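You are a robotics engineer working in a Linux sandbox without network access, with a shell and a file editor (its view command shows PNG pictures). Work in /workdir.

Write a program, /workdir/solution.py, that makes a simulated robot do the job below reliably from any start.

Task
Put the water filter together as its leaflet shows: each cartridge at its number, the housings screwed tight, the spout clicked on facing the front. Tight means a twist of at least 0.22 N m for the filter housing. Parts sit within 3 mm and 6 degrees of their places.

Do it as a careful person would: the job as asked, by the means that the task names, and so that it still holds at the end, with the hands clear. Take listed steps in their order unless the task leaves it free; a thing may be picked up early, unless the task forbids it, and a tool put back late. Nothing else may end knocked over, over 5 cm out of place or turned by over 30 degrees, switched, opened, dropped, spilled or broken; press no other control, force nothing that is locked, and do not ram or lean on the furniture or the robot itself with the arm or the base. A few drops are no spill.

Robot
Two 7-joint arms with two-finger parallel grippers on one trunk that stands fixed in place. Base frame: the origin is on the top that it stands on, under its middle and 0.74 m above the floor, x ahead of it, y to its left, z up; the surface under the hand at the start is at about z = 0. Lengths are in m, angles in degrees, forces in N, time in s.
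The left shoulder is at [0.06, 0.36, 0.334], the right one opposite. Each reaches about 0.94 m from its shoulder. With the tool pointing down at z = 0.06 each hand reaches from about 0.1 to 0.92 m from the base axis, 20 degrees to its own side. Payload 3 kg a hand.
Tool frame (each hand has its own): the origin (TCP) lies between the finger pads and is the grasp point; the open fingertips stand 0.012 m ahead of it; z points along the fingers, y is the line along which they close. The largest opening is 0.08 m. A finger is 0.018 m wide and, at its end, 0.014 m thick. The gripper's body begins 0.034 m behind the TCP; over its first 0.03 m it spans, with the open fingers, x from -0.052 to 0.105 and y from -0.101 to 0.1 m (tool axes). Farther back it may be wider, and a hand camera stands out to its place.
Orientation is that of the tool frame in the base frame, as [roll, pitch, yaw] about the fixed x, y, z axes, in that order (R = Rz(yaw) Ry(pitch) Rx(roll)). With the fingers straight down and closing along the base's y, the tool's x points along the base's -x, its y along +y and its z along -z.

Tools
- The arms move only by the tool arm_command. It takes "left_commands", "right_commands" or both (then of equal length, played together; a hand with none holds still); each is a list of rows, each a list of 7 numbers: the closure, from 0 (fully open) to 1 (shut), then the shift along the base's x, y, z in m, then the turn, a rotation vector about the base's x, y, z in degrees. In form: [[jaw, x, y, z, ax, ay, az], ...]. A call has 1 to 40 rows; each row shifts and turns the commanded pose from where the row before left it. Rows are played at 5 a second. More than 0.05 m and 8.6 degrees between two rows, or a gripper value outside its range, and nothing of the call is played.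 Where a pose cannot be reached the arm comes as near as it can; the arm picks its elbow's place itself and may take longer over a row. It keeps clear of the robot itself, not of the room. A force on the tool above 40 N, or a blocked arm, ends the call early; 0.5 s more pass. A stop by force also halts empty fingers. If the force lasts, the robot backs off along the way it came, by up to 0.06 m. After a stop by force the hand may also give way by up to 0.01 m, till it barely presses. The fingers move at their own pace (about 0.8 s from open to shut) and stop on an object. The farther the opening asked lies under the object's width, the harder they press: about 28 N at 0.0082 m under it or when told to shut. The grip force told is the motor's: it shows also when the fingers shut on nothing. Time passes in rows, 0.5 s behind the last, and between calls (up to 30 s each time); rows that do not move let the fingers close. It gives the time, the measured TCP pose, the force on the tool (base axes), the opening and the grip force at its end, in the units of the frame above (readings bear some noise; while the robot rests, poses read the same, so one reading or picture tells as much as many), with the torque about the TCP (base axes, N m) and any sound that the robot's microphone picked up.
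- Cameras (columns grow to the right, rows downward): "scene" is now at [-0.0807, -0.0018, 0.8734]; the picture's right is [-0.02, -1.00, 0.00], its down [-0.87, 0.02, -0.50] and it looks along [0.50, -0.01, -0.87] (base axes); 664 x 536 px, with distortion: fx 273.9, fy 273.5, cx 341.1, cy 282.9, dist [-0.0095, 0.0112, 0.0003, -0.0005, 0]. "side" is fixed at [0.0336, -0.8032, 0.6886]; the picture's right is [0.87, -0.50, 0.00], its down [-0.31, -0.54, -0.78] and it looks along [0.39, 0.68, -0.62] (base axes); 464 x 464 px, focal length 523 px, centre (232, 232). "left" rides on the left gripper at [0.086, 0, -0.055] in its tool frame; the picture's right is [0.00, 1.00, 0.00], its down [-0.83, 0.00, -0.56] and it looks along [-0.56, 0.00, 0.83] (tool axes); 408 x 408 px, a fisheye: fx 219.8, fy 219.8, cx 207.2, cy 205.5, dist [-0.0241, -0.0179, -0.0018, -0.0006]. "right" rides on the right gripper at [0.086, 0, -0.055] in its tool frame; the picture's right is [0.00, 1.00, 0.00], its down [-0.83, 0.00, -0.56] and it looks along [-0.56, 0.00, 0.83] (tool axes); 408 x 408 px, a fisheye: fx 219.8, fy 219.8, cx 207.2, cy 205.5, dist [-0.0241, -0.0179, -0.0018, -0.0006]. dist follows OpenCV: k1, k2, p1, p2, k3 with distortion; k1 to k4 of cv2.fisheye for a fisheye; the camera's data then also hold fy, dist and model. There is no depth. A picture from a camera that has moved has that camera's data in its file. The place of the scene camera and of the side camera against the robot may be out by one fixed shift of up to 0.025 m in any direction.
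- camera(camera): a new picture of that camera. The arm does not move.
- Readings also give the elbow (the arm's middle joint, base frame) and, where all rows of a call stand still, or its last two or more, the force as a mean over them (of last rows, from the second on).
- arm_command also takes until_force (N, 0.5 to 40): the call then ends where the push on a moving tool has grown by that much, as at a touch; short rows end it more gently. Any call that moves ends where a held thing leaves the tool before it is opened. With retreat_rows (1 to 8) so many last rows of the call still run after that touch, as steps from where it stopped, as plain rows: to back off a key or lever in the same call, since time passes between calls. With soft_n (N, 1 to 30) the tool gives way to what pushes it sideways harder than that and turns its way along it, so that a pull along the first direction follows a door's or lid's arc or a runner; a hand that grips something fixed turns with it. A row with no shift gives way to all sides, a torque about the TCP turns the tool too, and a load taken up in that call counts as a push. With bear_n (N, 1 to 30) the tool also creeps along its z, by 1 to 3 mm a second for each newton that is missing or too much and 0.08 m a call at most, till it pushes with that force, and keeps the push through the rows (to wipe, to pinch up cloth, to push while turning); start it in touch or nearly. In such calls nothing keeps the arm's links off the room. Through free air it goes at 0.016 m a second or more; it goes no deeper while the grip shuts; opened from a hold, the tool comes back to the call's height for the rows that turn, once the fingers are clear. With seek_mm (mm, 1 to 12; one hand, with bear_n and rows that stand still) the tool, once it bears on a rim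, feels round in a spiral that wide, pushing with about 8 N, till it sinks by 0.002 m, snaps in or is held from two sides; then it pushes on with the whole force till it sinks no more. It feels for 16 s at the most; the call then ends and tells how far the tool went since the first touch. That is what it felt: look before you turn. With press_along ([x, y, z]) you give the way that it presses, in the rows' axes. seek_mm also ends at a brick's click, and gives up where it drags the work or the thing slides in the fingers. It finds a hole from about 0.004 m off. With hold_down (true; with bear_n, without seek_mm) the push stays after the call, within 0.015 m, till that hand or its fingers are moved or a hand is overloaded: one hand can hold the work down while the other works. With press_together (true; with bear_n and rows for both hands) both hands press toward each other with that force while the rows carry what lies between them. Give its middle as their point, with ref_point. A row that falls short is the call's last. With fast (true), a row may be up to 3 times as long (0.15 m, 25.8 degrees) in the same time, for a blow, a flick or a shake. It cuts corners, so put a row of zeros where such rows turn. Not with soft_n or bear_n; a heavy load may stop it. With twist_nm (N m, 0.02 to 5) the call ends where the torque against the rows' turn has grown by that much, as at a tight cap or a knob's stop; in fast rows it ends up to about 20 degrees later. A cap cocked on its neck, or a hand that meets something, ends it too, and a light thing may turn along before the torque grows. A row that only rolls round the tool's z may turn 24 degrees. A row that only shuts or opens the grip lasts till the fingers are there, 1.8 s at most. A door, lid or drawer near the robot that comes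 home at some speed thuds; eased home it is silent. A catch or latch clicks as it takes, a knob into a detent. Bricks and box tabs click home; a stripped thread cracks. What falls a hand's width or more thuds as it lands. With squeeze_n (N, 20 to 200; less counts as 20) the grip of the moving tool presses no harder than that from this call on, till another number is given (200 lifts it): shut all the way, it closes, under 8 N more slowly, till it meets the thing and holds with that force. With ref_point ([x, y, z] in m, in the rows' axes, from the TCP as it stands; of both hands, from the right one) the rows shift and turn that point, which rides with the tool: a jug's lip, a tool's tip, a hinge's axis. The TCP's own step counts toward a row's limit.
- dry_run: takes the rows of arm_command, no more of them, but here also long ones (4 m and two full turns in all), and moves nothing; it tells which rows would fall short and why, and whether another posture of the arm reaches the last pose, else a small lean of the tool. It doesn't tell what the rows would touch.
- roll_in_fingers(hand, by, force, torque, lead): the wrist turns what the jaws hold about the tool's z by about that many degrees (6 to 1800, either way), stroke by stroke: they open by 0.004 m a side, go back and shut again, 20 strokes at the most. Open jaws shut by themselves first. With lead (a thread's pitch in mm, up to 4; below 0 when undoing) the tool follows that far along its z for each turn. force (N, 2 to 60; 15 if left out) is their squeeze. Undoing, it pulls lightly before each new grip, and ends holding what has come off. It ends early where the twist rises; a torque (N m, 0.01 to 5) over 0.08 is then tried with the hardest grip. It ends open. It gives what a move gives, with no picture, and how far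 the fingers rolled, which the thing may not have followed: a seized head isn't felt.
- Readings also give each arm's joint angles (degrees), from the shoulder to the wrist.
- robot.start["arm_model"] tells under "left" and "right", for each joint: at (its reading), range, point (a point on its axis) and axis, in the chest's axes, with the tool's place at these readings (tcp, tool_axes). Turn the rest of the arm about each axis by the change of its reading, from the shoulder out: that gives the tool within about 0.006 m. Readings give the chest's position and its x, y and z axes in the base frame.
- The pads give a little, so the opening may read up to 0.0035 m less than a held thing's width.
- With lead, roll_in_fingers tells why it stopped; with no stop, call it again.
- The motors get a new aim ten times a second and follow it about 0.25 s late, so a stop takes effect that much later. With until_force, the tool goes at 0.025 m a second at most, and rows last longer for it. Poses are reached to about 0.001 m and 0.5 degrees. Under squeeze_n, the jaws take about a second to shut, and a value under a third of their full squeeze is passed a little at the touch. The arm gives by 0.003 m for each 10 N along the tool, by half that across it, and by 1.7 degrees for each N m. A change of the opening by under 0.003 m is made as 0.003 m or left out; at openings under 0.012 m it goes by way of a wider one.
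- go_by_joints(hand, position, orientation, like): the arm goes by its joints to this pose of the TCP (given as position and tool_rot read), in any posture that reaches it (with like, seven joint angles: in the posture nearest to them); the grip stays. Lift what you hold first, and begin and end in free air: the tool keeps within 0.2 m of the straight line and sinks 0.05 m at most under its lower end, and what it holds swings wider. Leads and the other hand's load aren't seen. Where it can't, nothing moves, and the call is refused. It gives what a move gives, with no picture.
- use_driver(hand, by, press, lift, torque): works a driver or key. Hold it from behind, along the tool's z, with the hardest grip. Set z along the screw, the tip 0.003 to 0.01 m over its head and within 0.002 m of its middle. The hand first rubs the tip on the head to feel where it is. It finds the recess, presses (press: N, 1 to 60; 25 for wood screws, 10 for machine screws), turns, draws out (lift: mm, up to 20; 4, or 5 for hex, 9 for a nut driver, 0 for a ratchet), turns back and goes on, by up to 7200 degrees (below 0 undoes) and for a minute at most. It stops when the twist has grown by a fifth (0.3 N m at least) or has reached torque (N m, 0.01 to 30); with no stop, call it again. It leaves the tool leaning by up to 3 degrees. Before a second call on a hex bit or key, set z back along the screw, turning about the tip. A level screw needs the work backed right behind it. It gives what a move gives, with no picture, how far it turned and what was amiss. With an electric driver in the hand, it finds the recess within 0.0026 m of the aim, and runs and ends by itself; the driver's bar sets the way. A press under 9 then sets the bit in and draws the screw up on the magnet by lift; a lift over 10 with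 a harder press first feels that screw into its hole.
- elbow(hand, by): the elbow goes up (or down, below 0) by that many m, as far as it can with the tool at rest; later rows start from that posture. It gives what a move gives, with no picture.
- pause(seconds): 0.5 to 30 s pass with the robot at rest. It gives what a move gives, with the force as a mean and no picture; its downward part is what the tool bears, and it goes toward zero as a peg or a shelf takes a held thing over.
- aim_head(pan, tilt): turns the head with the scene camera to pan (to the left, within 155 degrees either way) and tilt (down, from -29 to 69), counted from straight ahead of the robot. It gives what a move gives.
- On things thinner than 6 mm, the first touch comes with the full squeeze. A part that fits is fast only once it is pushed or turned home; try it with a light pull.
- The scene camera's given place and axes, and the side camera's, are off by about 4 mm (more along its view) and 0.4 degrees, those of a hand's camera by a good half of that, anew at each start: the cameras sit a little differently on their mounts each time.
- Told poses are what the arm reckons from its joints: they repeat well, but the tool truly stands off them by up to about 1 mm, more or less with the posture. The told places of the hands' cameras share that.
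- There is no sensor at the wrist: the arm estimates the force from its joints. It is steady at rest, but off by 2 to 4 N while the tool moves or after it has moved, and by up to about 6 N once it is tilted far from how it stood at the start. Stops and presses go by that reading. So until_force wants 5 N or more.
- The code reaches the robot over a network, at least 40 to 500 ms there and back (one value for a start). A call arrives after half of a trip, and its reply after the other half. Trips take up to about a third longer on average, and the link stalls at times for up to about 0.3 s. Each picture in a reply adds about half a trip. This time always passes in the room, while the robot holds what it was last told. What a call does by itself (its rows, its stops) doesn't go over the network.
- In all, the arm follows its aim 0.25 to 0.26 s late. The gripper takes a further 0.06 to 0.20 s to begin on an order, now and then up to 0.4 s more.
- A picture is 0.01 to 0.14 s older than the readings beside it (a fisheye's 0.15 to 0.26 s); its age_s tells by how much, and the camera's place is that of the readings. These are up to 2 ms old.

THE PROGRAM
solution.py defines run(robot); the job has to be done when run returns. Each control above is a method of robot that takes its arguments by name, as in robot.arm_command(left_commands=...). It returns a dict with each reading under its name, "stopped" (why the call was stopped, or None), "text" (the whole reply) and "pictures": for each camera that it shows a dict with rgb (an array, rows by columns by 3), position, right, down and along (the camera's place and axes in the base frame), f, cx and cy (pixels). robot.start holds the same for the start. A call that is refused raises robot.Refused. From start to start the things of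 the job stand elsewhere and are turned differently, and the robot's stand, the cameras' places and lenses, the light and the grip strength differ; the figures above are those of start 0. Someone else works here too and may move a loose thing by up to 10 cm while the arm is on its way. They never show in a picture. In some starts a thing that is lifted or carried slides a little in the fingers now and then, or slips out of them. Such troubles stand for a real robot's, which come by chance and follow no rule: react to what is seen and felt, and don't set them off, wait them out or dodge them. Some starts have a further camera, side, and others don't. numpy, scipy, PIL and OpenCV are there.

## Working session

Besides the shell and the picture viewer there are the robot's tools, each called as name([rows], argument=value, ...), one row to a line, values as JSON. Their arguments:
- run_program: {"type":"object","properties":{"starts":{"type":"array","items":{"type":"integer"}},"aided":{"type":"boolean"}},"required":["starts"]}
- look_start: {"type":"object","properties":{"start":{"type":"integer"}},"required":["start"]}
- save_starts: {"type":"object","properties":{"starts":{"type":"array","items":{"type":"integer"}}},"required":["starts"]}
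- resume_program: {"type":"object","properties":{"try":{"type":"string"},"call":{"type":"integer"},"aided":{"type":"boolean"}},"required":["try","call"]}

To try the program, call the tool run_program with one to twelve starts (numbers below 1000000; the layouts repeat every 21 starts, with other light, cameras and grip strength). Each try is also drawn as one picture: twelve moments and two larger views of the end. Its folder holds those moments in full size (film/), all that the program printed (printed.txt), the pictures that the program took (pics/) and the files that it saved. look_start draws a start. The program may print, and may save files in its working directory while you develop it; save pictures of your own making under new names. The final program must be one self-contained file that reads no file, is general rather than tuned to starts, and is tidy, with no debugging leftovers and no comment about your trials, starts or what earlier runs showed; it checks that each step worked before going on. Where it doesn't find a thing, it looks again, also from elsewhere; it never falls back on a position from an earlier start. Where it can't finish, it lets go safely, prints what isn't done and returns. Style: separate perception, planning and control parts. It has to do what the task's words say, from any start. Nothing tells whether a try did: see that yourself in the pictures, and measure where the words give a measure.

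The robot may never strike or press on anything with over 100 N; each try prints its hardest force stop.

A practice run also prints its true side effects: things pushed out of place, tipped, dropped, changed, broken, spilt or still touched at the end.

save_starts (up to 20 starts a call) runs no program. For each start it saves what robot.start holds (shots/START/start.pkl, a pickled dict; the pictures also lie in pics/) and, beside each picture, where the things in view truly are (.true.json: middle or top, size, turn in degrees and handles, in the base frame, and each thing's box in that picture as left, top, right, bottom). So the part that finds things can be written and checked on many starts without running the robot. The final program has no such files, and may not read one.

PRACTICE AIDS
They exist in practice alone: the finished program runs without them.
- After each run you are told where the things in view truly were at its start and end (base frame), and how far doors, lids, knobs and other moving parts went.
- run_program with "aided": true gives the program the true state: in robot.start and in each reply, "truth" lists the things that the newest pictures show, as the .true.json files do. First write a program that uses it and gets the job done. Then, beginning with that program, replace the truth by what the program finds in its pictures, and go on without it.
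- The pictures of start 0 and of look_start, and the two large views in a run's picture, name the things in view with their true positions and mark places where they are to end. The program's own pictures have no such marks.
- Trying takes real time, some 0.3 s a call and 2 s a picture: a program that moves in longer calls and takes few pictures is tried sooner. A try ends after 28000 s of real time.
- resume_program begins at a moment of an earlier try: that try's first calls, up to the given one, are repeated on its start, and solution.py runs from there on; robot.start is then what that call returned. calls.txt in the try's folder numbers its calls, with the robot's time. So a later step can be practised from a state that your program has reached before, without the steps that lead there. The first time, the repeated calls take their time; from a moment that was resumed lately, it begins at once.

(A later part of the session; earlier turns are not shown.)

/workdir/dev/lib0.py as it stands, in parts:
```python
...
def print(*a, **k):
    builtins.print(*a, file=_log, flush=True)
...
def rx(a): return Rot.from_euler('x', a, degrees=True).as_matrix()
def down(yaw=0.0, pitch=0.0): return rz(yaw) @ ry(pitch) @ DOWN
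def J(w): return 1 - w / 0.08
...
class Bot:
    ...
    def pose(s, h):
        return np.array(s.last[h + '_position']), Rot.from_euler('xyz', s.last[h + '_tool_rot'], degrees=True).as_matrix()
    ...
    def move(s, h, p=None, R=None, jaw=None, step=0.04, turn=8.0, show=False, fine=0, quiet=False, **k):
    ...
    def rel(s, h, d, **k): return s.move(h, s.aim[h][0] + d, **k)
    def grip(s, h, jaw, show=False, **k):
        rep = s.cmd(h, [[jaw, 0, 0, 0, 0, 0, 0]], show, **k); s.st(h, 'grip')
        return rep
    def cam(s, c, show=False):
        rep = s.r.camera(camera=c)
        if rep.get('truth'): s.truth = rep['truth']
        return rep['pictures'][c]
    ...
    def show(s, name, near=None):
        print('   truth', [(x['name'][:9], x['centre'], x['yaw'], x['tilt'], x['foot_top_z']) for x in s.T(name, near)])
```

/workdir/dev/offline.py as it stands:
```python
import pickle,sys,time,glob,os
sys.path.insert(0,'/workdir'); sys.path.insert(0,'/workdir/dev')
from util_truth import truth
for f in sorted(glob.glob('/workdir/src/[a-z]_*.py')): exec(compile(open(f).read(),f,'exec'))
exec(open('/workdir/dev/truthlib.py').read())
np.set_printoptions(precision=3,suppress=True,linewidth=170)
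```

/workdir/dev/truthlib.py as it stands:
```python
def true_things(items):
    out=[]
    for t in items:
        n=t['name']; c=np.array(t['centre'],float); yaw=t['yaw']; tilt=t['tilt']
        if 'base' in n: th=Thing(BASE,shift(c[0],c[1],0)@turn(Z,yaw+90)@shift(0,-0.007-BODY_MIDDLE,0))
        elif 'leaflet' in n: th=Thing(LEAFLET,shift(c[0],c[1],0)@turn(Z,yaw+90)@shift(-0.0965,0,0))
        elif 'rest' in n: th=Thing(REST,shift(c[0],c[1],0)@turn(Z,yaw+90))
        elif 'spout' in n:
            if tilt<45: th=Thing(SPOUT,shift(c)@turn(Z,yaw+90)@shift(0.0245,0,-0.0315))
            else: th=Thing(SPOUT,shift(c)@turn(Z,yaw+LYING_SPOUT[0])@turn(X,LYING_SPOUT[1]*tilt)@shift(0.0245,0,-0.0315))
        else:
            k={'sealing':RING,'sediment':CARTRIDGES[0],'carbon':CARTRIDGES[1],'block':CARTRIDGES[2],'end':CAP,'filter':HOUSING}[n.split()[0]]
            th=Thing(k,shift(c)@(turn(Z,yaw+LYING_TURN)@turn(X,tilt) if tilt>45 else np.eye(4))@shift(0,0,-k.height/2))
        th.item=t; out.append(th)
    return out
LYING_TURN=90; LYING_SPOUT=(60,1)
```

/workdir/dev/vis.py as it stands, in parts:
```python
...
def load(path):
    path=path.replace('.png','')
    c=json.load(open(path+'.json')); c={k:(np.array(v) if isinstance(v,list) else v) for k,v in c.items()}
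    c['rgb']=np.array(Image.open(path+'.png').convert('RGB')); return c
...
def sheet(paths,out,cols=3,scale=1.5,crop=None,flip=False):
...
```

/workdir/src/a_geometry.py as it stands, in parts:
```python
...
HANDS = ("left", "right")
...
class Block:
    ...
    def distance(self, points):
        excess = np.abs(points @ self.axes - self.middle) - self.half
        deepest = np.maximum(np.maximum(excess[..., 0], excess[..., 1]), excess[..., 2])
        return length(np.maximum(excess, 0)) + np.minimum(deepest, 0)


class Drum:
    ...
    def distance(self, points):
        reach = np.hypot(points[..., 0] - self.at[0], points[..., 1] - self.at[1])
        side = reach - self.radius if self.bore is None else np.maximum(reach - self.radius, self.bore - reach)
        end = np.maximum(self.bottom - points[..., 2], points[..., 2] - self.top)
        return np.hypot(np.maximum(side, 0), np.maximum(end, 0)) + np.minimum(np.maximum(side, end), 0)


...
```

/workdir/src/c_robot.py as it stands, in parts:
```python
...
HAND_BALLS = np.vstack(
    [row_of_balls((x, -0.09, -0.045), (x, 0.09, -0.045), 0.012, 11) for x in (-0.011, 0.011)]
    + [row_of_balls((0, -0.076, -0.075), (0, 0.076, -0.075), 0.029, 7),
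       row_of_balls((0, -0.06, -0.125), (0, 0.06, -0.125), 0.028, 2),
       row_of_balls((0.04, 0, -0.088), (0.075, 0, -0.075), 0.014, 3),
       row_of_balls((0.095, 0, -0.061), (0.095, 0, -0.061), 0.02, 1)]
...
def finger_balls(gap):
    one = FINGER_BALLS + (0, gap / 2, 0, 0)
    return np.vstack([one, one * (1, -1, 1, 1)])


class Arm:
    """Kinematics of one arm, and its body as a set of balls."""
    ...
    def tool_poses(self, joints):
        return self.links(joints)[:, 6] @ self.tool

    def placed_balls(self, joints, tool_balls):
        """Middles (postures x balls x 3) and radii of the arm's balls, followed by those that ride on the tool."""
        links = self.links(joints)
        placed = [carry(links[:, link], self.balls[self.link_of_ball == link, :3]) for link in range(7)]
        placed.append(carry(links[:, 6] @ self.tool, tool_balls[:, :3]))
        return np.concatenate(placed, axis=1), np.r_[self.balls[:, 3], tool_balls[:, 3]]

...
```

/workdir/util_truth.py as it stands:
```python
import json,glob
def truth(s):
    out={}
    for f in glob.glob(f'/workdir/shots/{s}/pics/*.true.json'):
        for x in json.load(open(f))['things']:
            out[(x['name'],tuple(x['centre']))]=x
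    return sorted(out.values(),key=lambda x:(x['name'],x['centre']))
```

```bash
cd /workdir && cat > /tmp/t.py <<'E'
exec(open('/workdir/dev/offline.py').read())
out,start=pickle.load(open('runs/015_start10/dry.pkl','rb'))
things=true_things(start['truth'])
for t in things: print(t.kind.name,t.middle,t.item['yaw'],t.item['tilt'])
A={h:Arm(h,start) for h in HANDS}
seq=[]
for o in out:
    if not seq or seq[-1][1]!=o['q']: seq.append((o['h'],o['q'],o['qo']))
for h,q,qo in seq:
    T=A[h].tool_poses(q)[0]
    m,r=A[h].placed_balls(q,np.vstack([HAND_BALLS,finger_balls(0.054)]))
    print(h,np.round(q),T[:3,3],T[:3,2],[(t.kind.name,round(float((t.distance(m[0])-r).min()),3)) for t in things if (t.distance(m[0])-r).min()<0.05])
for a,b in zip(seq,seq[1:]):
    if a[0]!=b[0]: continue
    h=a[0];q=np.linspace(a[1],b[1],30)
    m,r=A[h].placed_balls(q,np.vstack([HAND_BALLS,finger_balls(0.054)]))
    print(h,[(t.kind.name,round(float((t.distance(m)-r).min()),3)) for t in things if (t.distance(m)-r).min()<0.05])
E
OPENBLAS_NUM_THREADS=1 timeout 100 python /tmp/t.py
```

```text
ring [0.313 0.279 0.021] -89.0 0
cartridge 1 [0.337 0.412 0.048] -169.0 0
cap [ 0.382 -0.35   0.007] -81.0 0
ring [0.385 0.28  0.021] -89.0 0
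cartridge 2 [0.216 0.278 0.048] 29.0 0
cap [ 0.18  -0.111  0.007] 151.0 0
ring [0.457 0.281 0.021] -89.0 0
cartridge 3 [0.343 0.533 0.048] 118.0 0
cap [ 0.547 -0.281  0.007] 50.0 0
housing [ 0.273 -0.164  0.052] -81.0 0
housing [ 0.383 -0.195  0.026] -112.0 90
housing [ 0.468 -0.06   0.052] -59.0 0
spout [0.464 0.023 0.031] -147.0 0
leaflet [0.559 0.112 0.132] -93.0 0
rest [0.385 0.28  0.009] -89.0 0
base [0.32  0.072 0.03 ] -90.0 0
right [  2. -11.  89. 168.  23.  54.  -8.] [ 0.058 -0.174  0.078] [-0.158 -0.596 -0.788] []
right [-24.   4.  31. 162.   3.  53.   5.] [ 0.279 -0.319  0.078] [-0.619  0.001 -0.786] [('housing', 0.036), ('housing', 0.049)]
right [  1.   4.   6. 162.   5.  53.   3.] [ 0.278 -0.319  0.077] [-0.618 -0.002 -0.786] [('housing', 0.036), ('housing', 0.049)]
right [-52.   6.  58. 162.  -1.  53.   8.] [ 0.279 -0.319  0.078] [-0.614 -0.001 -0.789] [('housing', 0.036), ('housing', 0.048)]
right [-54. -37.  93. 168.  47.  55. -42.] [ 0.259 -0.302  0.078] [-0.404 -0.237 -0.883] [('housing', 0.019)]
left [-80. -32. 157. 129. -74. -23.  55.] [ 0.052 -0.19   0.078] [-0.122 -0.454 -0.882] []
left [ 37.  55.  42.  93. -28.  43. -65.] [ 0.242 -0.31   0.076] [-0.221 -0.127 -0.967] [('housing', 0.039), ('housing', 0.043)]
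left [ 42.  57.  39.  83. -22.  55. -98.] [ 0.245 -0.319  0.076] [-0.261 -0.002 -0.965] [('housing', 0.03)]
left [  46.   63.   41.   70.  -28.   69. -125.] [ 0.244 -0.327  0.076] [-0.223  0.133 -0.966] []
right [('housing', -0.008), ('housing', 0.048)]
right [('housing', 0.036), ('housing', 0.049)]
right [('housing', 0.034), ('housing', 0.048)]
right [('housing', 0.013), ('housing', 0.048)]
left [('housing', 0.039), ('housing', 0.043)]
left [('housing', 0.028), ('housing', 0.043)]
left [('housing', 0.03)]
```

```bash
cd /workdir && cat dev/e4.py dev/e5.py | head -90; cat util_truth.py; python -c "
from util_truth import truth
for t in truth(0): print(t)
" | cut -c1-260 | head -20
```

```text
def run(robot):
    b = Bot(robot); L = 'left'
    print(robot.dry_run(left_commands=[[0, -0.4, 0.1, -0.25, 0, 0, 0]]))
    print(robot.dry_run(left_commands=[[0, -0.1, 0.0, -0.2, 0, 0, 0]]))
    b.move('right', [0.37, -0.25, 0.30], down(90, -10))
    b.move('right', [0.37, -0.20, 0.14], down(90, -10))
    b.move(L, [0.45, 0.164, 0.25], down(0), jaw=1.0)
    b.move(L, [0.40, 0.035, 0.07], down(0))
    b.move(L, [0.40, 0.035, 0.03], until_force=5, step=0.005)
    b.move(L, [0.40, 0.035, 0.10])
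    rings = [(0.368, 0.168), (0.44, 0.164), (0.512, 0.159)]
    for i, (x, y) in enumerate(rings):
        b.move(L, [x, y + 0.0225, 0.15], down(0), jaw=J(0.014), quiet=True)
        b.move(L, [x, y + 0.0225, 0.04], fine=3)
        b.move(L, [x, y + 0.0225, 0.0305], step=0.005, fine=2)
        b.grip(L, 1.0, squeeze_n=20)
        b.rel(L, [0, 0, 0.12], step=0.02); b.cam(L); b.show('ring', [x, y])
        c = np.array(b.T('ring', [x, y])[0]['centre']); off = c - b.pose(L)[0]
        neck = np.array([0.37, 0.01 - 0.09 * i])
        if i == 1: b.move('right', [0.37, -0.25, 0.25], quiet=True); b.move('right', [0.37, -0.4, 0.25], quiet=True)
        b.move(L, [*(neck - off[:2]), 0.15], quiet=True)
        b.move(L, [*(neck - off[:2]), 0.0735], fine=3); b.cam(L); b.show('ring', neck)
        if i == 0: b.cam('right')
        b.grip(L, J(0.014)); b.cam(L); b.show('ring', neck)
        b.rel(L, [0, 0, 0.07], quiet=True); b.cam(L); b.show('ring', neck)
        if i == 0: b.cam('right')
def run(robot):
    b = Bot(robot); L = 'left'; R = 'right'
    NY = [0.0105, -0.0795, -0.1695]
    for y in (NY[2], NY[0]):
        b.move(L, [0.37, y, 0.12], down(0), jaw=J(0.043), quiet=True)
        b.move(L, [0.37, y, 0.078], fine=3, step=0.02)
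        b.move(L, [0.37, y, 0.0545], step=0.002, until_force=8)
        b.move(L, [0.37, y, 0.12], quiet=True); b.cam(L); b.show('ring', [0.37, y])
    for i, n in enumerate(('sediment', 'carbon', 'block')):
        x, y, _ = b.T(n)[0]['centre'] if b.T(n) else {'sediment': (0.362, 0.307, 0), 'carbon': (0.291, 0.143, 0), 'block': (0.492, 0.348, 0)}[n]
        print('---', n)
        b.move(L, [*b.pose(L)[0][:2], 0.25], jaw=J(0.06), quiet=True)
        b.move(L, [x, y, 0.25], quiet=True)
        b.move(L, [x, y, 0.13], quiet=True)
        b.move(L, [x, y, 0.082], step=0.02, fine=2)
        b.grip(L, 1.0, squeeze_n=30)
        b.move(L, [x, y, 0.25], quiet=True); b.cam(L); b.show(n)
        off = np.array(b.T(n)[0]['centre']) - b.pose(L)[0]; print(off)
        e = [0, 0.0015, 0.003][i]
        b.move(L, [0.37 - off[0] + e, NY[i] - off[1], 0.25], quiet=True)
        b.move(L, [0.37 - off[0] + e, NY[i] - off[1], 0.15], fine=3); b.cam(L); b.show(n)
        for k in range(8):
            if b.rel(L, [0, 0, -0.004], step=0.002, until_force=10)['stopped']: break
        b.cam(L); b.show(n)
        b.cmd(L, [[1, 0, 0, 0, 0, 0, 0]] * 5, bear_n=15, seek_mm=4); b.st(L)
        b.grip(L, J(0.06)); b.cam(L); b.show(n)
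import json,glob
def truth(s):
    out={}
    for f in glob.glob(f'/workdir/shots/{s}/pics/*.true.json'):
        for x in json.load(open(f))['things']:
            out[(x['name'],tuple(x['centre']))]=x
    return sorted(out.values(),key=lambda x:(x['name'],x['centre']))
{'name': 'block cartridge', 'centre': [0.492, 0.348, 0.048], 'size': [0.034, 0.034, 0.095], 'yaw': 77.0, 'tilt': 0, 'foot_top_z': [0.0, 0.095], 'box': [277, 68, 329, 103]}
{'name': 'carbon cartridge', 'centre': [0.291, 0.143, 0.048], 'size': [0.034, 0.034, 0.095], 'yaw': -48.0, 'tilt': 0, 'foot_top_z': [0.0, 0.095], 'box': [143, -26, 177, -10]}
{'name': 'end cap', 'centre': [0.236, -0.396, 0.007], 'size': [0.04, 0.04, 0.014], 'yaw': -145.0, 'tilt': 0, 'foot_top_z': [0.0, 0.014]}
{'name': 'end cap', 'centre': [0.375, -0.506, 0.007], 'size': [0.04, 0.04, 0.014], 'yaw': 13.0, 'tilt': 0, 'foot_top_z': [0.0, 0.014]}
{'name': 'end cap', 'centre': [0.478, -0.432, 0.007], 'size': [0.04, 0.04, 0.014], 'yaw': 24.0, 'tilt': 0, 'foot_top_z': [0.0, 0.014], 'box': [-18, 129, -15, 137]}
{'name': 'filter housing', 'centre': [0.242, -0.228, 0.052], 'size': [0.053, 0.053, 0.104], 'yaw': -92.0, 'tilt': 0, 'foot_top_z': [0.0, 0.104]}
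{'name': 'filter housing', 'centre': [0.409, -0.342, 0.026], 'size': [0.053, 0.053, 0.104], 'yaw': -133.0, 'tilt': 90, 'foot_top_z': [-0.004, 0.056], 'box': [-14, 106, -8, 122]}
{'name': 'filter housing', 'centre': [0.53, -0.291, 0.052], 'size': [0.053, 0.053, 0.104], 'yaw': -93.0, 'tilt': 0, 'foot_top_z': [0.0, 0.104], 'box': [-23, 123, 12, 167]}
{'name': 'filter leaflet', 'centre': [0.695, -0.046, 0.133], 'size': [0.42, 0.193, 0.265], 'yaw': -92.0, 'tilt': 0, 'foot_top_z': [0.0, 0.265], 'box': [-23, 137, 186, 342]}
{'name': 'filter spout', 'centre': [0.506, -0.053, 0.031], 'size': [0.03, 0.079, 0.063], 'yaw': -126.0, 'tilt': 0, 'foot_top_z': [0.0, 0.063], 'box': [37, 84, 74, 131]}
{'name': 'seal rest', 'centre': [0.44, 0.164, 0.009], 'size': [0.07, 0.21, 0.018], 'yaw': -93.0, 'tilt': 0, 'foot_top_z': [0.0, 0.018], 'box': [133, -9, 202, 114]}
{'name': 'sealing ring', 'centre': [0.368, 0.168, 0.021], 'size': [0.052, 0.052, 0.005], 'yaw': -93.0, 'tilt': 0, 'foot_top_z': [0.018, 0.023], 'box': [155, -6, 196, 23]}
{'name': 'sealing ring', 'centre': [0.44, 0.164, 0.021], 'size': [0.052, 0.052, 0.005], 'yaw': -93.0, 'tilt': 0, 'foot_top_z': [0.018, 0.023], 'box': [153, 30, 192, 64]}
{'name': 'sealing ring', 'centre': [0.512, 0.159, 0.021], 'size': [0.052, 0.052, 0.005], 'yaw': -93.0, 'tilt': 0, 'foot_top_z': [0.018, 0.023], 'box': [153, 73, 190, 108]}
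{'name': 'sediment cartridge', 'centre': [0.362, 0.303, 0.048], 'size': [0.034, 0.034, 0.095], 'yaw': -61.0, 'tilt': 0, 'foot_top_z': [0.0, 0.095], 'box': [245, -19, 310, 29]}
{'name': 'water filter base', 'centre': [0.37, -0.093, 0.03], 'size': [0.334, 0.11, 0.06], 'yaw': -90.0, 'tilt': 0, 'foot_top_z': [0.0, 0.06], 'box': [-9, -13, 138, 106]}
```

```bash
cd /workdir && ls runs/007_start0/pics runs/008_start0/pics; python -c "
import sys; sys.path.insert(0,'dev')
from vis import *
sheet(['shots/%d/pics/000_%s.png'%(s,h) if __import__('os').path.exists('shots/%d/pics/000_%s.png'%(s,h)) else __import__('glob').glob('shots/%d/pics/*%s.png'%(s,h))[0] for s,h in ((1,'left'),(2,'right'),(5,'left'),(7,'right'),(9,'left'),(12,'right'),(15,'left'),(17,'right'),(19,'left'),(20,'right'),(22,'left'),(23,'right'))],'v/a.png',cols=4,scale=0.9)
"
```

```text
runs/007_start0/pics:
000_left.json
000_left.png
000_right.json
000_right.png
000_scene.json
000_scene.png
000_side.json
000_side.png
023_left.json
023_left.png
030_left.json
030_left.png
031_right.json
031_right.png
033_left.json
033_left.png
036_left.json
036_left.png
037_right.json
037_right.png
050_left.json
050_left.png
060_left.json
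060_left.png
062_left.json
062_left.png
064_left.json
064_left.png
077_left.json
077_left.png
084_left.json
084_left.png
087_left.json
087_left.png
089_left.json
089_left.png

runs/008_start0/pics:
090_left.json
090_left.png
096_left.json
096_left.png
105_left.json
105_left.png
114_left.json
114_left.png
121_left.json
121_left.png
132_left.json
132_left.png
136_left.json
136_left.png
146_left.json
146_left.png
152_left.json
152_left.png
162_left.json
162_left.png
166_left.json
166_left.png
176_left.json
176_left.png
183_left.json
183_left.png
188_left.json
188_left.png
192_left.json
192_left.png
```

View /workdir/v/a.png

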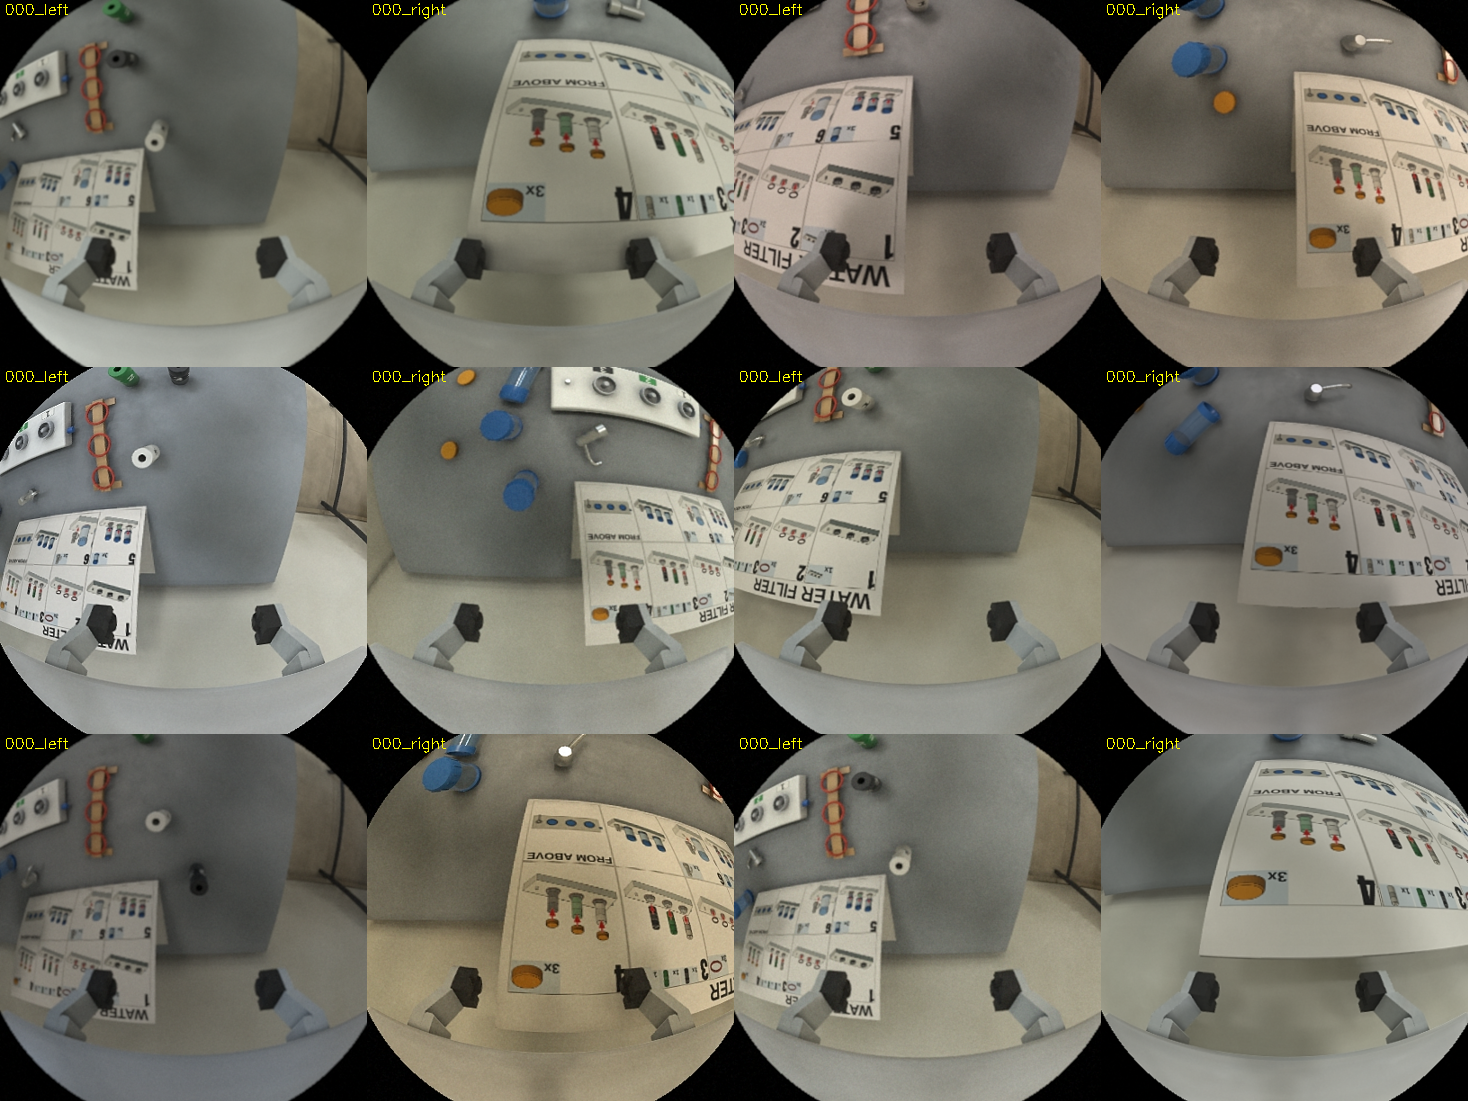

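```bash
cd /workdir && cat > dev/e12.py <<'E'
def run(robot):
    b = Bot(robot); L = 'left'
    b.move('right', [0.45, -0.40, 0.30], down(0), quiet=True)
    rings = [(0.368, 0.168), (0.44, 0.164), (0.512, 0.159)]
    NY = [0.0105, -0.0795, -0.1695]
    for i, ((x, y), w) in enumerate(zip(rings, (0.051, 0.0495, 0.047))):
        print('--- ring', i, w)
        b.move(L, [x, y, 0.15], down(0), jaw=J(0.064), quiet=True)
        b.move(L, [x, y, 0.04], fine=2, quiet=True)
        b.move(L, [x, y, 0.0300], step=0.005, fine=2)
        b.grip(L, J(w)); b.cam(L); b.show('ring', [x, y])
        b.rel(L, [0, 0, 0.12], step=0.02); b.cam(L); b.show('ring', [x, y]); print(b.T('ring', [x, y])[0]['size'])
        c = np.array(b.T('ring', [x, y])[0]['centre']); off = c - b.pose(L)[0]
        if c[2] < 0.1: continue
        neck = np.array([0.37, NY[i]])
        b.move(L, [*(neck - off[:2]), 0.15], quiet=True)
        b.move(L, [*(neck - off[:2]), 0.0735], fine=3); b.cam(L); b.show('ring', neck)
        b.move(L, [*(neck - off[:2]), 0.052], step=0.002, until_force=8); b.cam(L); b.show('ring', neck)
        b.grip(L, J(0.064)); 
        b.rel(L, [0, 0, 0.07], quiet=True); b.cam(L); b.show('ring', neck)
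E
cat dev/lib0.py dev/e12.py > solution.py
```

```text
(no output)
```

run_program(starts=[0], aided=true)

```text
start 0: the program ran to its end; ended at 35 s after 33 calls; force stops 0; side effects: none; picture: runs/016_start0/film.png
truly, at the start (base frame, m): sealing ring middle [0.368, 0.168, 0.021], turned -93.0 degrees; sediment cartridge middle [0.362, 0.303, 0.048], turned -61.0 degrees; end cap middle [0.375, -0.506, 0.007], turned 13.0 degrees; sealing ring middle [0.44, 0.164, 0.021], turned -93.0 degrees; carbon cartridge middle [0.291, 0.143, 0.048], turned -48.0 degrees; end cap middle [0.478, -0.432, 0.007], turned 24.0 degrees; sealing ring middle [0.512, 0.159, 0.021], turned -93.0 degrees; block cartridge middle [0.492, 0.348, 0.048], turned 77.0 degrees; end cap middle [0.236, -0.396, 0.007], turned -145.0 degrees; filter housing middle [0.242, -0.228, 0.052], turned -92.0 degrees; filter housing middle [0.409, -0.342, 0.026], turned -133.0 degrees; filter housing middle [0.53, -0.291, 0.052], turned -93.0 degrees; filter spout middle [0.506, -0.053, 0.031], turned -126.0 degrees; filter leaflet middle [0.695, -0.046, 0.133], turned -92.0 degrees; seal rest middle [0.44, 0.164, 0.009], turned -93.0 degrees; water filter base middle [0.37, -0.093, 0.03], turned -90.0 degrees
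truly, at the end (base frame, m): sealing ring middle [0.365, 0.168, 0.021], turned -103.0 degrees; sediment cartridge middle [0.362, 0.303, 0.048], turned -61.0 degrees; end cap middle [0.375, -0.506, 0.007], turned 13.0 degrees; sealing ring middle [0.44, 0.164, 0.021], turned -94.0 degrees; carbon cartridge middle [0.297, 0.132, 0.048], turned -51.0 degrees; end cap middle [0.478, -0.432, 0.007], turned 24.0 degrees; sealing ring middle [0.512, 0.16, 0.021], turned -97.0 degrees; block cartridge middle [0.492, 0.348, 0.048], turned 77.0 degrees; end cap middle [0.236, -0.396, 0.007], turned -145.0 degrees; filter housing middle [0.242, -0.228, 0.052], turned -92.0 degrees; filter housing middle [0.409, -0.342, 0.026], turned -133.0 degrees; filter housing middle [0.53, -0.291, 0.052], turned -93.0 degrees; filter spout middle [0.506, -0.053, 0.031], turned -126.0 degrees; seal rest middle [0.44, 0.164, 0.009], turned -93.0 degrees; filter leaflet middle [0.695, -0.046, 0.133], turned -92.0 degrees; water filter base middle [0.37, -0.093, 0.03], turned -90.0 degrees
```

```bash
cd /workdir && cut -c1-250 runs/016_start0/log.txt; python -c "
import sys,glob; sys.path.insert(0,'dev')
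from vis import *
sheet(sorted(glob.glob('runs/016_start0/pics/0*_left.png'))[1:],'v/a.png',cols=3,scale=1.6,crop=(80,140,330,360))
"
```

```text
--- ring 0 0.051
 l [0.368, 0.1675, 0.0299] [-180.0, 0.0, 180.0] F [-0.2, -0.9, 0.8] M [-0.16, 0.29, 0.02] gap 0.0639 0.0 t 10.7
grip l [0.368, 0.1675, 0.0299] [-180.0, 0.0, 180.0] F [-0.2, -1.0, 0.9] M [-0.19, 0.29, 0.02] gap 0.0513 0.8 t 11.8
   truth [('sealing r', [0.368, 0.167, 0.021], -94.0, 0, [0.018, 0.023])]
 l [0.3679, 0.1678, 0.1498] [-180.0, 0.0, 180.0] F [0.0, 0.5, 0.2] M [-0.17, 0.23, -0.25] gap 0.051 0.0 t 13.9
   truth [('sealing r', [0.365, 0.168, 0.021], -103.0, 0, [0.018, 0.023])]
[0.052, 0.052, 0.005]
--- ring 1 0.0495
 l [0.4398, 0.1642, 0.0296] [-180.0, 0.0, 180.0] F [-0.1, -0.4, 0.6] M [-0.25, 0.21, -0.14] gap 0.0639 0.0 t 20.5
grip l [0.4398, 0.1642, 0.0296] [-180.0, 0.0, 180.0] F [-0.2, -0.4, 0.7] M [-0.24, 0.18, -0.1] gap 0.0474 0.8 t 21.8
   truth [('sealing r', [0.44, 0.164, 0.021], -94.0, 0, [0.018, 0.023])]
 l [0.4392, 0.1643, 0.1503] [-179.9, 0.3, -179.9] F [-0.5, 0.3, 0.7] M [-0.08, 0.08, -0.1] gap 0.0496 0.1 t 23.9
   truth [('sealing r', [0.44, 0.164, 0.021], -94.0, 0, [0.018, 0.023])]
[0.052, 0.052, 0.005]
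--- ring 2 0.047
 l [0.512, 0.1597, 0.0293] [180.0, 0.0, -179.9] F [-0.5, 0.3, 0.7] M [-0.17, 0.11, -0.13] gap 0.0636 0.0 t 31.4
grip l [0.5122, 0.1596, 0.0306] [180.0, 0.0, -179.9] F [-0.1, -0.6, 1.3] M [-0.09, 0.15, -0.2] gap 0.0469 1.0 t 32.6
   truth [('sealing r', [0.512, 0.159, 0.021], -94.0, 0, [0.018, 0.023])]
 l [0.5112, 0.1597, 0.1498] [180.0, 0.0, -179.9] F [0.9, -0.1, -0.3] M [-0.17, 0.39, 0.0] gap 0.0466 0.2 t 34.8
   truth [('sealing r', [0.512, 0.16, 0.021], -97.0, 0, [0.018, 0.023])]
[0.052, 0.052, 0.005]
```

View /workdir/v/a.png

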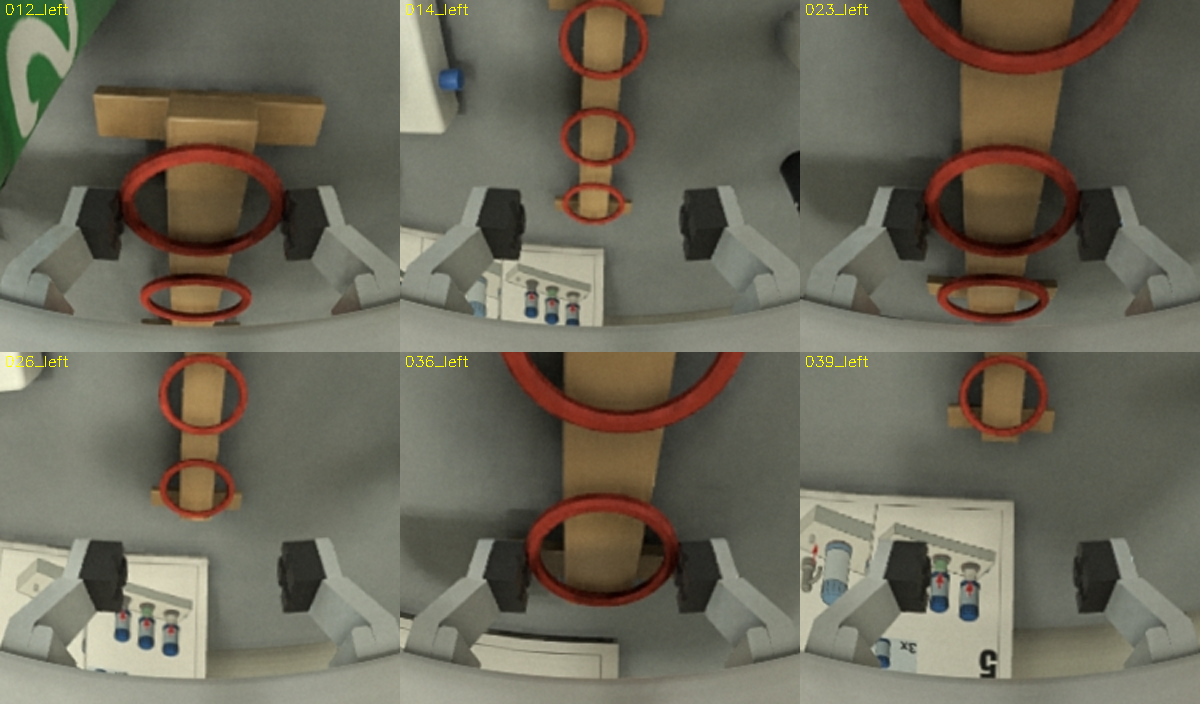

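```bash
cd /workdir && sed -i 's/(0.051, 0.0495, 0.047)/(0.0495, 0.046, 0.042)/; s/\[x, y, 0.0300\]/[x, y, 0.0235]/; s/0.0735\]/0.067]/; s/0.052\], step/0.056], step/; s/down(0), jaw=J(0.064)/down(-25 if i == 0 else 0), jaw=J(0.064)/' dev/e12.py && sed -i 's/b.rel(L, \[0, 0, 0.12\], step=0.02); b.cam(L)/b.rel(L, [0, 0, 0.01], step=0.002); b.cam(L); b.show("ring", [x, y]); b.rel(L, [0, 0, 0.11], step=0.02); b.cam(L)/' dev/e12.py && cat dev/lib0.py dev/e12.py > solution.py
```

```text
(no output)
```

run_program(starts=[0], aided=true)

```text
start 0: the program ran to its end; ended at 55 s after 50 calls; force stops 2, the hardest at 65 N; side effects: filter seal3 is still touched; picture: runs/017_start0/film.png
truly, at the start (base frame, m): sealing ring middle [0.368, 0.168, 0.021], turned -93.0 degrees; sediment cartridge middle [0.362, 0.303, 0.048], turned -61.0 degrees; end cap middle [0.375, -0.506, 0.007], turned 13.0 degrees; sealing ring middle [0.44, 0.164, 0.021], turned -93.0 degrees; carbon cartridge middle [0.291, 0.143, 0.048], turned -48.0 degrees; end cap middle [0.478, -0.432, 0.007], turned 24.0 degrees; sealing ring middle [0.512, 0.159, 0.021], turned -93.0 degrees; block cartridge middle [0.492, 0.348, 0.048], turned 77.0 degrees; end cap middle [0.236, -0.396, 0.007], turned -145.0 degrees; filter housing middle [0.242, -0.228, 0.052], turned -92.0 degrees; filter housing middle [0.409, -0.342, 0.026], turned -133.0 degrees; filter housing middle [0.53, -0.291, 0.052], turned -93.0 degrees; filter spout middle [0.506, -0.053, 0.031], turned -126.0 degrees; filter leaflet middle [0.695, -0.046, 0.133], turned -92.0 degrees; seal rest middle [0.44, 0.164, 0.009], turned -93.0 degrees; water filter base middle [0.37, -0.093, 0.03], turned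 -90.0 degrees
truly, at the end (base frame, m): sealing ring middle [0.38, 0.236, 0.006], turned -6.0 degrees; sediment cartridge middle [0.362, 0.318, 0.048], turned -69.0 degrees; end cap middle [0.375, -0.506, 0.007], turned 13.0 degrees; sealing ring middle [0.511, 0.34, 0.021], turned 135.0 degrees; carbon cartridge middle [0.291, 0.143, 0.048], turned -48.0 degrees; end cap middle [0.478, -0.432, 0.007], turned 24.0 degrees; sealing ring middle [0.362, -0.187, 0.133], turned -3.0 degrees; block cartridge middle [0.433, 0.415, 0.017], turned 58.0 degrees; end cap middle [0.236, -0.396, 0.007], turned -145.0 degrees; filter housing middle [0.242, -0.228, 0.052], turned -92.0 degrees; filter housing middle [0.409, -0.342, 0.026], turned -133.0 degrees; filter housing middle [0.53, -0.291, 0.052], turned -93.0 degrees; filter spout middle [0.506, -0.053, 0.031], turned -126.0 degrees; water filter base middle [0.37, -0.093, 0.03], turned -90.0 degrees; filter leaflet middle [0.695, -0.046, 0.133], turned -92.0 degrees
```

```bash
cd /workdir && cut -c1-250 runs/017_start0/log.txt; python -c "
import sys,glob; sys.path.insert(0,'dev')
from vis import *
sheet(sorted(glob.glob('runs/017_start0/pics/0*_left.png'))[1:],'v/a.png',cols=6,scale=1.1,crop=(90,140,320,340))
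"
```

```text
--- ring 0 0.0495
 l [0.3684, 0.1682, 0.0233] [-180.0, -0.2, 155.1] F [-0.2, -1.0, 1.3] M [0.02, 0.21, -0.05] gap 0.0639 0.1 t 10.4
grip l [0.3685, 0.1682, 0.0234] [-180.0, -0.2, 155.1] F [-0.3, -1.0, 1.2] M [0.04, 0.18, -0.05] gap 0.0505 1.0 t 12.4
   truth [('sealing r', [0.368, 0.168, 0.021], -93.0, 0, [0.018, 0.023])]
 l [0.3679, 0.1681, 0.0333] [-180.0, -0.2, 155.1] F [-0.3, -0.6, -0.1] M [-0.05, 0.27, -0.13] gap 0.049 0.0 t 14.3
   truth [('sealing r', [0.368, 0.168, 0.025], -93.0, 0, [0.022, 0.027])]
 l [0.3675, 0.1675, 0.1433] [-180.0, -0.2, 155.1] F [0.1, -0.9, 0.1] M [-0.08, 0.22, -0.17] gap 0.0488 0.2 t 16.5
   truth [('sealing r', [0.368, 0.168, 0.021], -97.0, 0, [0.018, 0.023])]
[0.052, 0.052, 0.005]
--- ring 1 0.046
 l [0.4398, 0.164, 0.0236] [179.7, -0.3, -179.7] F [-0.1, -0.8, 1.0] M [0.06, 0.32, -0.08] gap 0.0638 0.1 t 23.6
grip l [0.4399, 0.164, 0.0237] [179.7, -0.3, -179.7] F [0.1, -0.9, 1.1] M [0.08, 0.32, -0.08] gap 0.0461 1.1 t 24.7
   truth [('sealing r', [0.44, 0.164, 0.021], -94.0, 0, [0.018, 0.023])]
 l [0.4398, 0.1638, 0.0338] [179.7, -0.3, -179.7] F [-0.4, -0.4, 0.8] M [-0.03, 0.23, -0.08] gap 0.0461 0.4 t 26.6
   truth [('sealing r', [0.44, 0.164, 0.021], -94.0, 0, [0.018, 0.023])]
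 l [0.4395, 0.1638, 0.144] [179.8, -0.2, -179.7] F [-0.1, -0.5, 1.3] M [-0.12, 0.31, -0.14] gap 0.0457 0.0 t 28.7
   truth [('sealing r', [0.439, 0.164, 0.021], -95.0, 0, [0.018, 0.023])]
[0.052, 0.052, 0.005]
--- ring 2 0.042
 l [0.5121, 0.1594, 0.0232] [-180.0, 0.1, 179.8] F [0.1, -0.4, 1.0] M [0.02, 0.32, -0.16] gap 0.0638 0.1 t 36.4
grip l [0.5121, 0.1594, 0.0233] [-180.0, 0.1, 179.8] F [0.1, -0.4, 1.3] M [0.03, 0.35, -0.18] gap 0.0422 1.3 t 37.7
   truth [('sealing r', [0.512, 0.159, 0.021], -94.0, 0, [0.018, 0.023])]
 l [0.5117, 0.159, 0.0335] [-180.0, 0.1, 179.8] F [0.9, -0.2, 0.1] M [-0.05, 0.27, -0.13] gap 0.0418 0.7 t 39.7
   truth [('sealing r', [0.518, 0.147, 0.024], -20.0, 60, [-0.003, 0.05])]
 l [0.5112, 0.159, 0.143] [-180.0, 0.1, 179.8] F [-0.5, 0.3, 0.0] M [-0.07, 0.08, -0.11] gap 0.0418 0.1 t 41.8
   truth [('sealing r', [0.518, 0.138, 0.127], -23.0, 92, [0.096, 0.158])]
[0.052, 0.052, 0.005]
  >> stopped in row 3 (left hand): the force on the tool passed its limit at 65 N (the readings are from after the stop); the commanded pose is now the measured one {}
  >> stopped in row 1 (left hand): the force on the tool passed its limit at 47 N (the readings are from after the stop); the commanded pose is now the measured one {}
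 l [0.3635, -0.1508, 0.0772] [-178.6, 0.4, 179.5] F [-1.6, -0.9, 3.6] M [-0.19, 0.38, 0.0] gap 0.042 0.9 t 49.5
   truth [('sealing r', [0.363, -0.173, 0.085], -2.0, 89, [0.053, 0.118])]
  >> stopped in row 4 (left hand): the force on the tool changed by as much as was asked; the commanded pose now lies on the row's line, as far along as the tool got {}
 l [0.3638, -0.1508, 0.0771] [-178.6, 0.4, 179.5] F [-0.4, -2.2, 2.0] M [-0.11, 0.31, -0.06] gap 0.042 0.9 t 51.1
   truth [('sealing r', [0.363, -0.174, 0.085], -2.0, 87, [0.053, 0.118])]
grip l [0.3639, -0.1506, 0.0766] [-179.1, 0.4, 179.5] F [0.7, -0.9, -0.3] M [-0.08, 0.42, 0.0] gap 0.0639 0.0 t 52.6
   truth [('sealing r', [0.362, -0.187, 0.133], -3.0, 90, [0.098, 0.167])]
```

View /workdir/v/a.png

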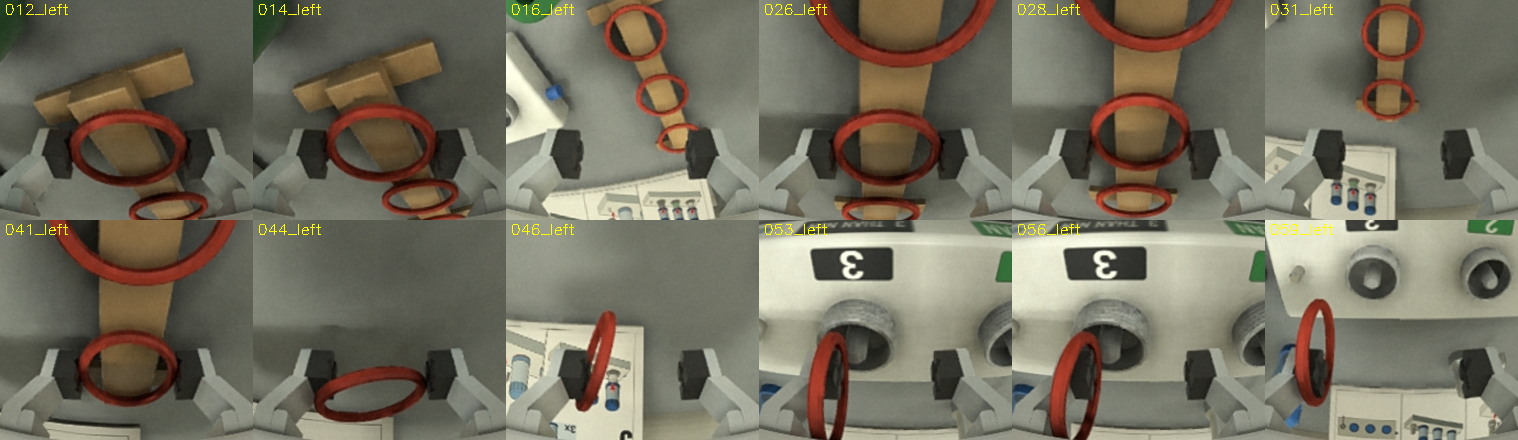

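```bash
cd /workdir && cat > dev/e13.py <<'E'
def run(robot):
    b = Bot(robot); L = 'left'
    rng = np.random.default_rng(int(robot.start['pictures']['left']['f'] * 1000))
    b.move('right', [0.45, -0.40, 0.30], down(0), quiet=True)
    rings = [(0.368, 0.168), (0.44, 0.164), (0.512, 0.159)]
    NY = [0.0105, -0.0795, -0.1695]
    for i, (x, y) in enumerate(rings):
        pre, hook, pull = VARIANTS[(i + rng.integers(0, 1)) % len(VARIANTS)]
        print('--- ring', i, pre, hook, pull)
        # gripped at +y; the outer finger is on +y; rx(-a) lowers +y
        sec = np.array([x, y + 0.0232, 0.0205]); R0 = rx(-pre) @ down(0)
        tcp = sec - R0[:, 2] * 0.0098
        b.move(L, tcp + [0, 0, 0.12], R0, jaw=J(0.014), quiet=True)
        b.move(L, tcp - R0[:, 2] * 0.012, fine=2, quiet=True)
        b.move(L, tcp, step=0.005, fine=2, quiet=True)
        b.grip(L, 1.0, squeeze_n=20)
        b.rel(L, [0, 0, 0.12], step=0.02, quiet=True); b.cam(L); b.show('ring', [x, y])
        t = b.T('ring', [x, y])[0]
        if t['centre'][2] < 0.1: continue
        R1 = rx(hook - pre) @ down(0)
        def at(r, z): return np.array([0.37, NY[i] + r, z]) - R1[:, 2] * 0.0098
        low = 0.0545 + max(0.0022 * np.cos(np.radians(hook - pre)) + 0.004 * np.sin(np.radians(hook - pre)), 0)
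        r0 = 0.0235 - (0.002 if hook else 0)
        b.move(L, at(r0, 0.14), R1, quiet=True)
        b.move(L, at(r0, 0.075), fine=3, quiet=True)
        b.move(L, at(r0, low + 0.0045), step=0.004, quiet=True)
        b.move(L, at(0.0235 + pull, low + 0.0005), step=0.002, fine=1); b.cam(L); b.show('ring', [0.37, NY[i]])
        b.grip(L, J(0.0095)); b.cam(L); b.show('ring', [0.37, NY[i]])
        b.rel(L, [0, 0, 0.07], step=0.02, quiet=True); b.cam(L); b.show('ring', [0.37, NY[i]])
VARIANTS = [(0, 0, 0.0005), (0, 10, 0.001), (20, 10, 0.001)]
E
cat dev/lib0.py dev/e13.py > solution.py
```

```text
(no output)
```

run_program(starts=[0,21], aided=true)

```text
start 0: the program ran to its end; ended at 74 s after 65 calls; force stops 0; side effects: none; picture: runs/018_start0/film.png
truly, at the start (base frame, m): sealing ring middle [0.368, 0.168, 0.021], turned -93.0 degrees; sediment cartridge middle [0.362, 0.303, 0.048], turned -61.0 degrees; end cap middle [0.375, -0.506, 0.007], turned 13.0 degrees; sealing ring middle [0.44, 0.164, 0.021], turned -93.0 degrees; carbon cartridge middle [0.291, 0.143, 0.048], turned -48.0 degrees; end cap middle [0.478, -0.432, 0.007], turned 24.0 degrees; sealing ring middle [0.512, 0.159, 0.021], turned -93.0 degrees; block cartridge middle [0.492, 0.348, 0.048], turned 77.0 degrees; end cap middle [0.236, -0.396, 0.007], turned -145.0 degrees; filter housing middle [0.242, -0.228, 0.052], turned -92.0 degrees; filter housing middle [0.409, -0.342, 0.026], turned -133.0 degrees; filter housing middle [0.53, -0.291, 0.052], turned -93.0 degrees; filter spout middle [0.506, -0.053, 0.031], turned -126.0 degrees; filter leaflet middle [0.695, -0.046, 0.133], turned -92.0 degrees; seal rest middle [0.44, 0.164, 0.009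], turned -93.0 degrees; water filter base middle [0.37, -0.093, 0.03], turned -90.0 degrees
truly, at the end (base frame, m): sealing ring middle [0.37, 0.012, 0.041], turned -93.0 degrees; sediment cartridge middle [0.362, 0.306, 0.048], turned -61.0 degrees; end cap middle [0.375, -0.506, 0.007], turned 13.0 degrees; sealing ring middle [0.369, -0.078, 0.049], turned -86.0 degrees; carbon cartridge middle [0.291, 0.143, 0.048], turned -48.0 degrees; end cap middle [0.478, -0.432, 0.007], turned 24.0 degrees; sealing ring middle [0.37, -0.168, 0.049], turned -93.0 degrees; block cartridge middle [0.492, 0.348, 0.048], turned 77.0 degrees; end cap middle [0.236, -0.396, 0.007], turned -145.0 degrees; filter housing middle [0.242, -0.228, 0.052], turned -92.0 degrees; filter housing middle [0.409, -0.342, 0.026], turned -133.0 degrees; filter housing middle [0.53, -0.291, 0.052], turned -93.0 degrees; filter spout middle [0.506, -0.053, 0.031], turned -126.0 degrees; water filter base middle [0.369, -0.092, 0.03], turned -90.0 degrees; filter leaflet middle [0.695, -0.046, 0.133], turned -92.0 degrees; seal rest middle [0.439, 0.165, 0.009], turned -94.0 degrees

start 21: the program ran to its end; ended at 69 s after 63 calls; force stops 0; side effects: none; picture: runs/018_start21/film.png
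truly, at the start (base frame, m): sealing ring middle [0.368, 0.168, 0.021], turned -93.0 degrees; sediment cartridge middle [0.362, 0.303, 0.048], turned -61.0 degrees; end cap middle [0.375, -0.506, 0.007], turned 13.0 degrees; sealing ring middle [0.44, 0.164, 0.021], turned -93.0 degrees; carbon cartridge middle [0.291, 0.143, 0.048], turned -48.0 degrees; end cap middle [0.478, -0.432, 0.007], turned 24.0 degrees; sealing ring middle [0.512, 0.159, 0.021], turned -93.0 degrees; block cartridge middle [0.492, 0.348, 0.048], turned 77.0 degrees; end cap middle [0.236, -0.396, 0.007], turned -145.0 degrees; filter housing middle [0.242, -0.228, 0.052], turned -92.0 degrees; filter housing middle [0.409, -0.342, 0.026], turned -133.0 degrees; filter housing middle [0.53, -0.291, 0.052], turned -93.0 degrees; filter spout middle [0.506, -0.053, 0.031], turned -126.0 degrees; seal rest middle [0.44, 0.164, 0.009], turned -93.0 degrees; filter leaflet middle [0.695, -0.046, 0.133], turned -92.0 degrees; water filter base middle [0.37, -0.093, 0.03], turned -90.0 degrees
truly, at the end (base frame, m): sealing ring middle [0.371, 0.011, 0.041], turned -92.0 degrees; sediment cartridge middle [0.363, 0.334, 0.048], turned -47.0 degrees; end cap middle [0.375, -0.506, 0.007], turned 13.0 degrees; sealing ring middle [0.37, -0.079, 0.049], turned -92.0 degrees; carbon cartridge middle [0.291, 0.143, 0.048], turned -48.0 degrees; end cap middle [0.478, -0.432, 0.007], turned 24.0 degrees; sealing ring middle [0.37, -0.168, 0.048], turned -86.0 degrees; block cartridge middle [0.492, 0.348, 0.048], turned 77.0 degrees; end cap middle [0.236, -0.396, 0.007], turned -145.0 degrees; filter housing middle [0.242, -0.228, 0.052], turned -92.0 degrees; filter housing middle [0.409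, -0.342, 0.026], turned -133.0 degrees; filter housing middle [0.53, -0.291, 0.052], turned -93.0 degrees; filter spout middle [0.506, -0.053, 0.031], turned -126.0 degrees; water filter base middle [0.37, -0.093, 0.03], turned -90.0 degrees; filter leaflet middle [0.695, -0.046, 0.133], turned -92.0 degrees; seal rest middle [0.44, 0.166, 0.009], turned -94.0 degrees
```

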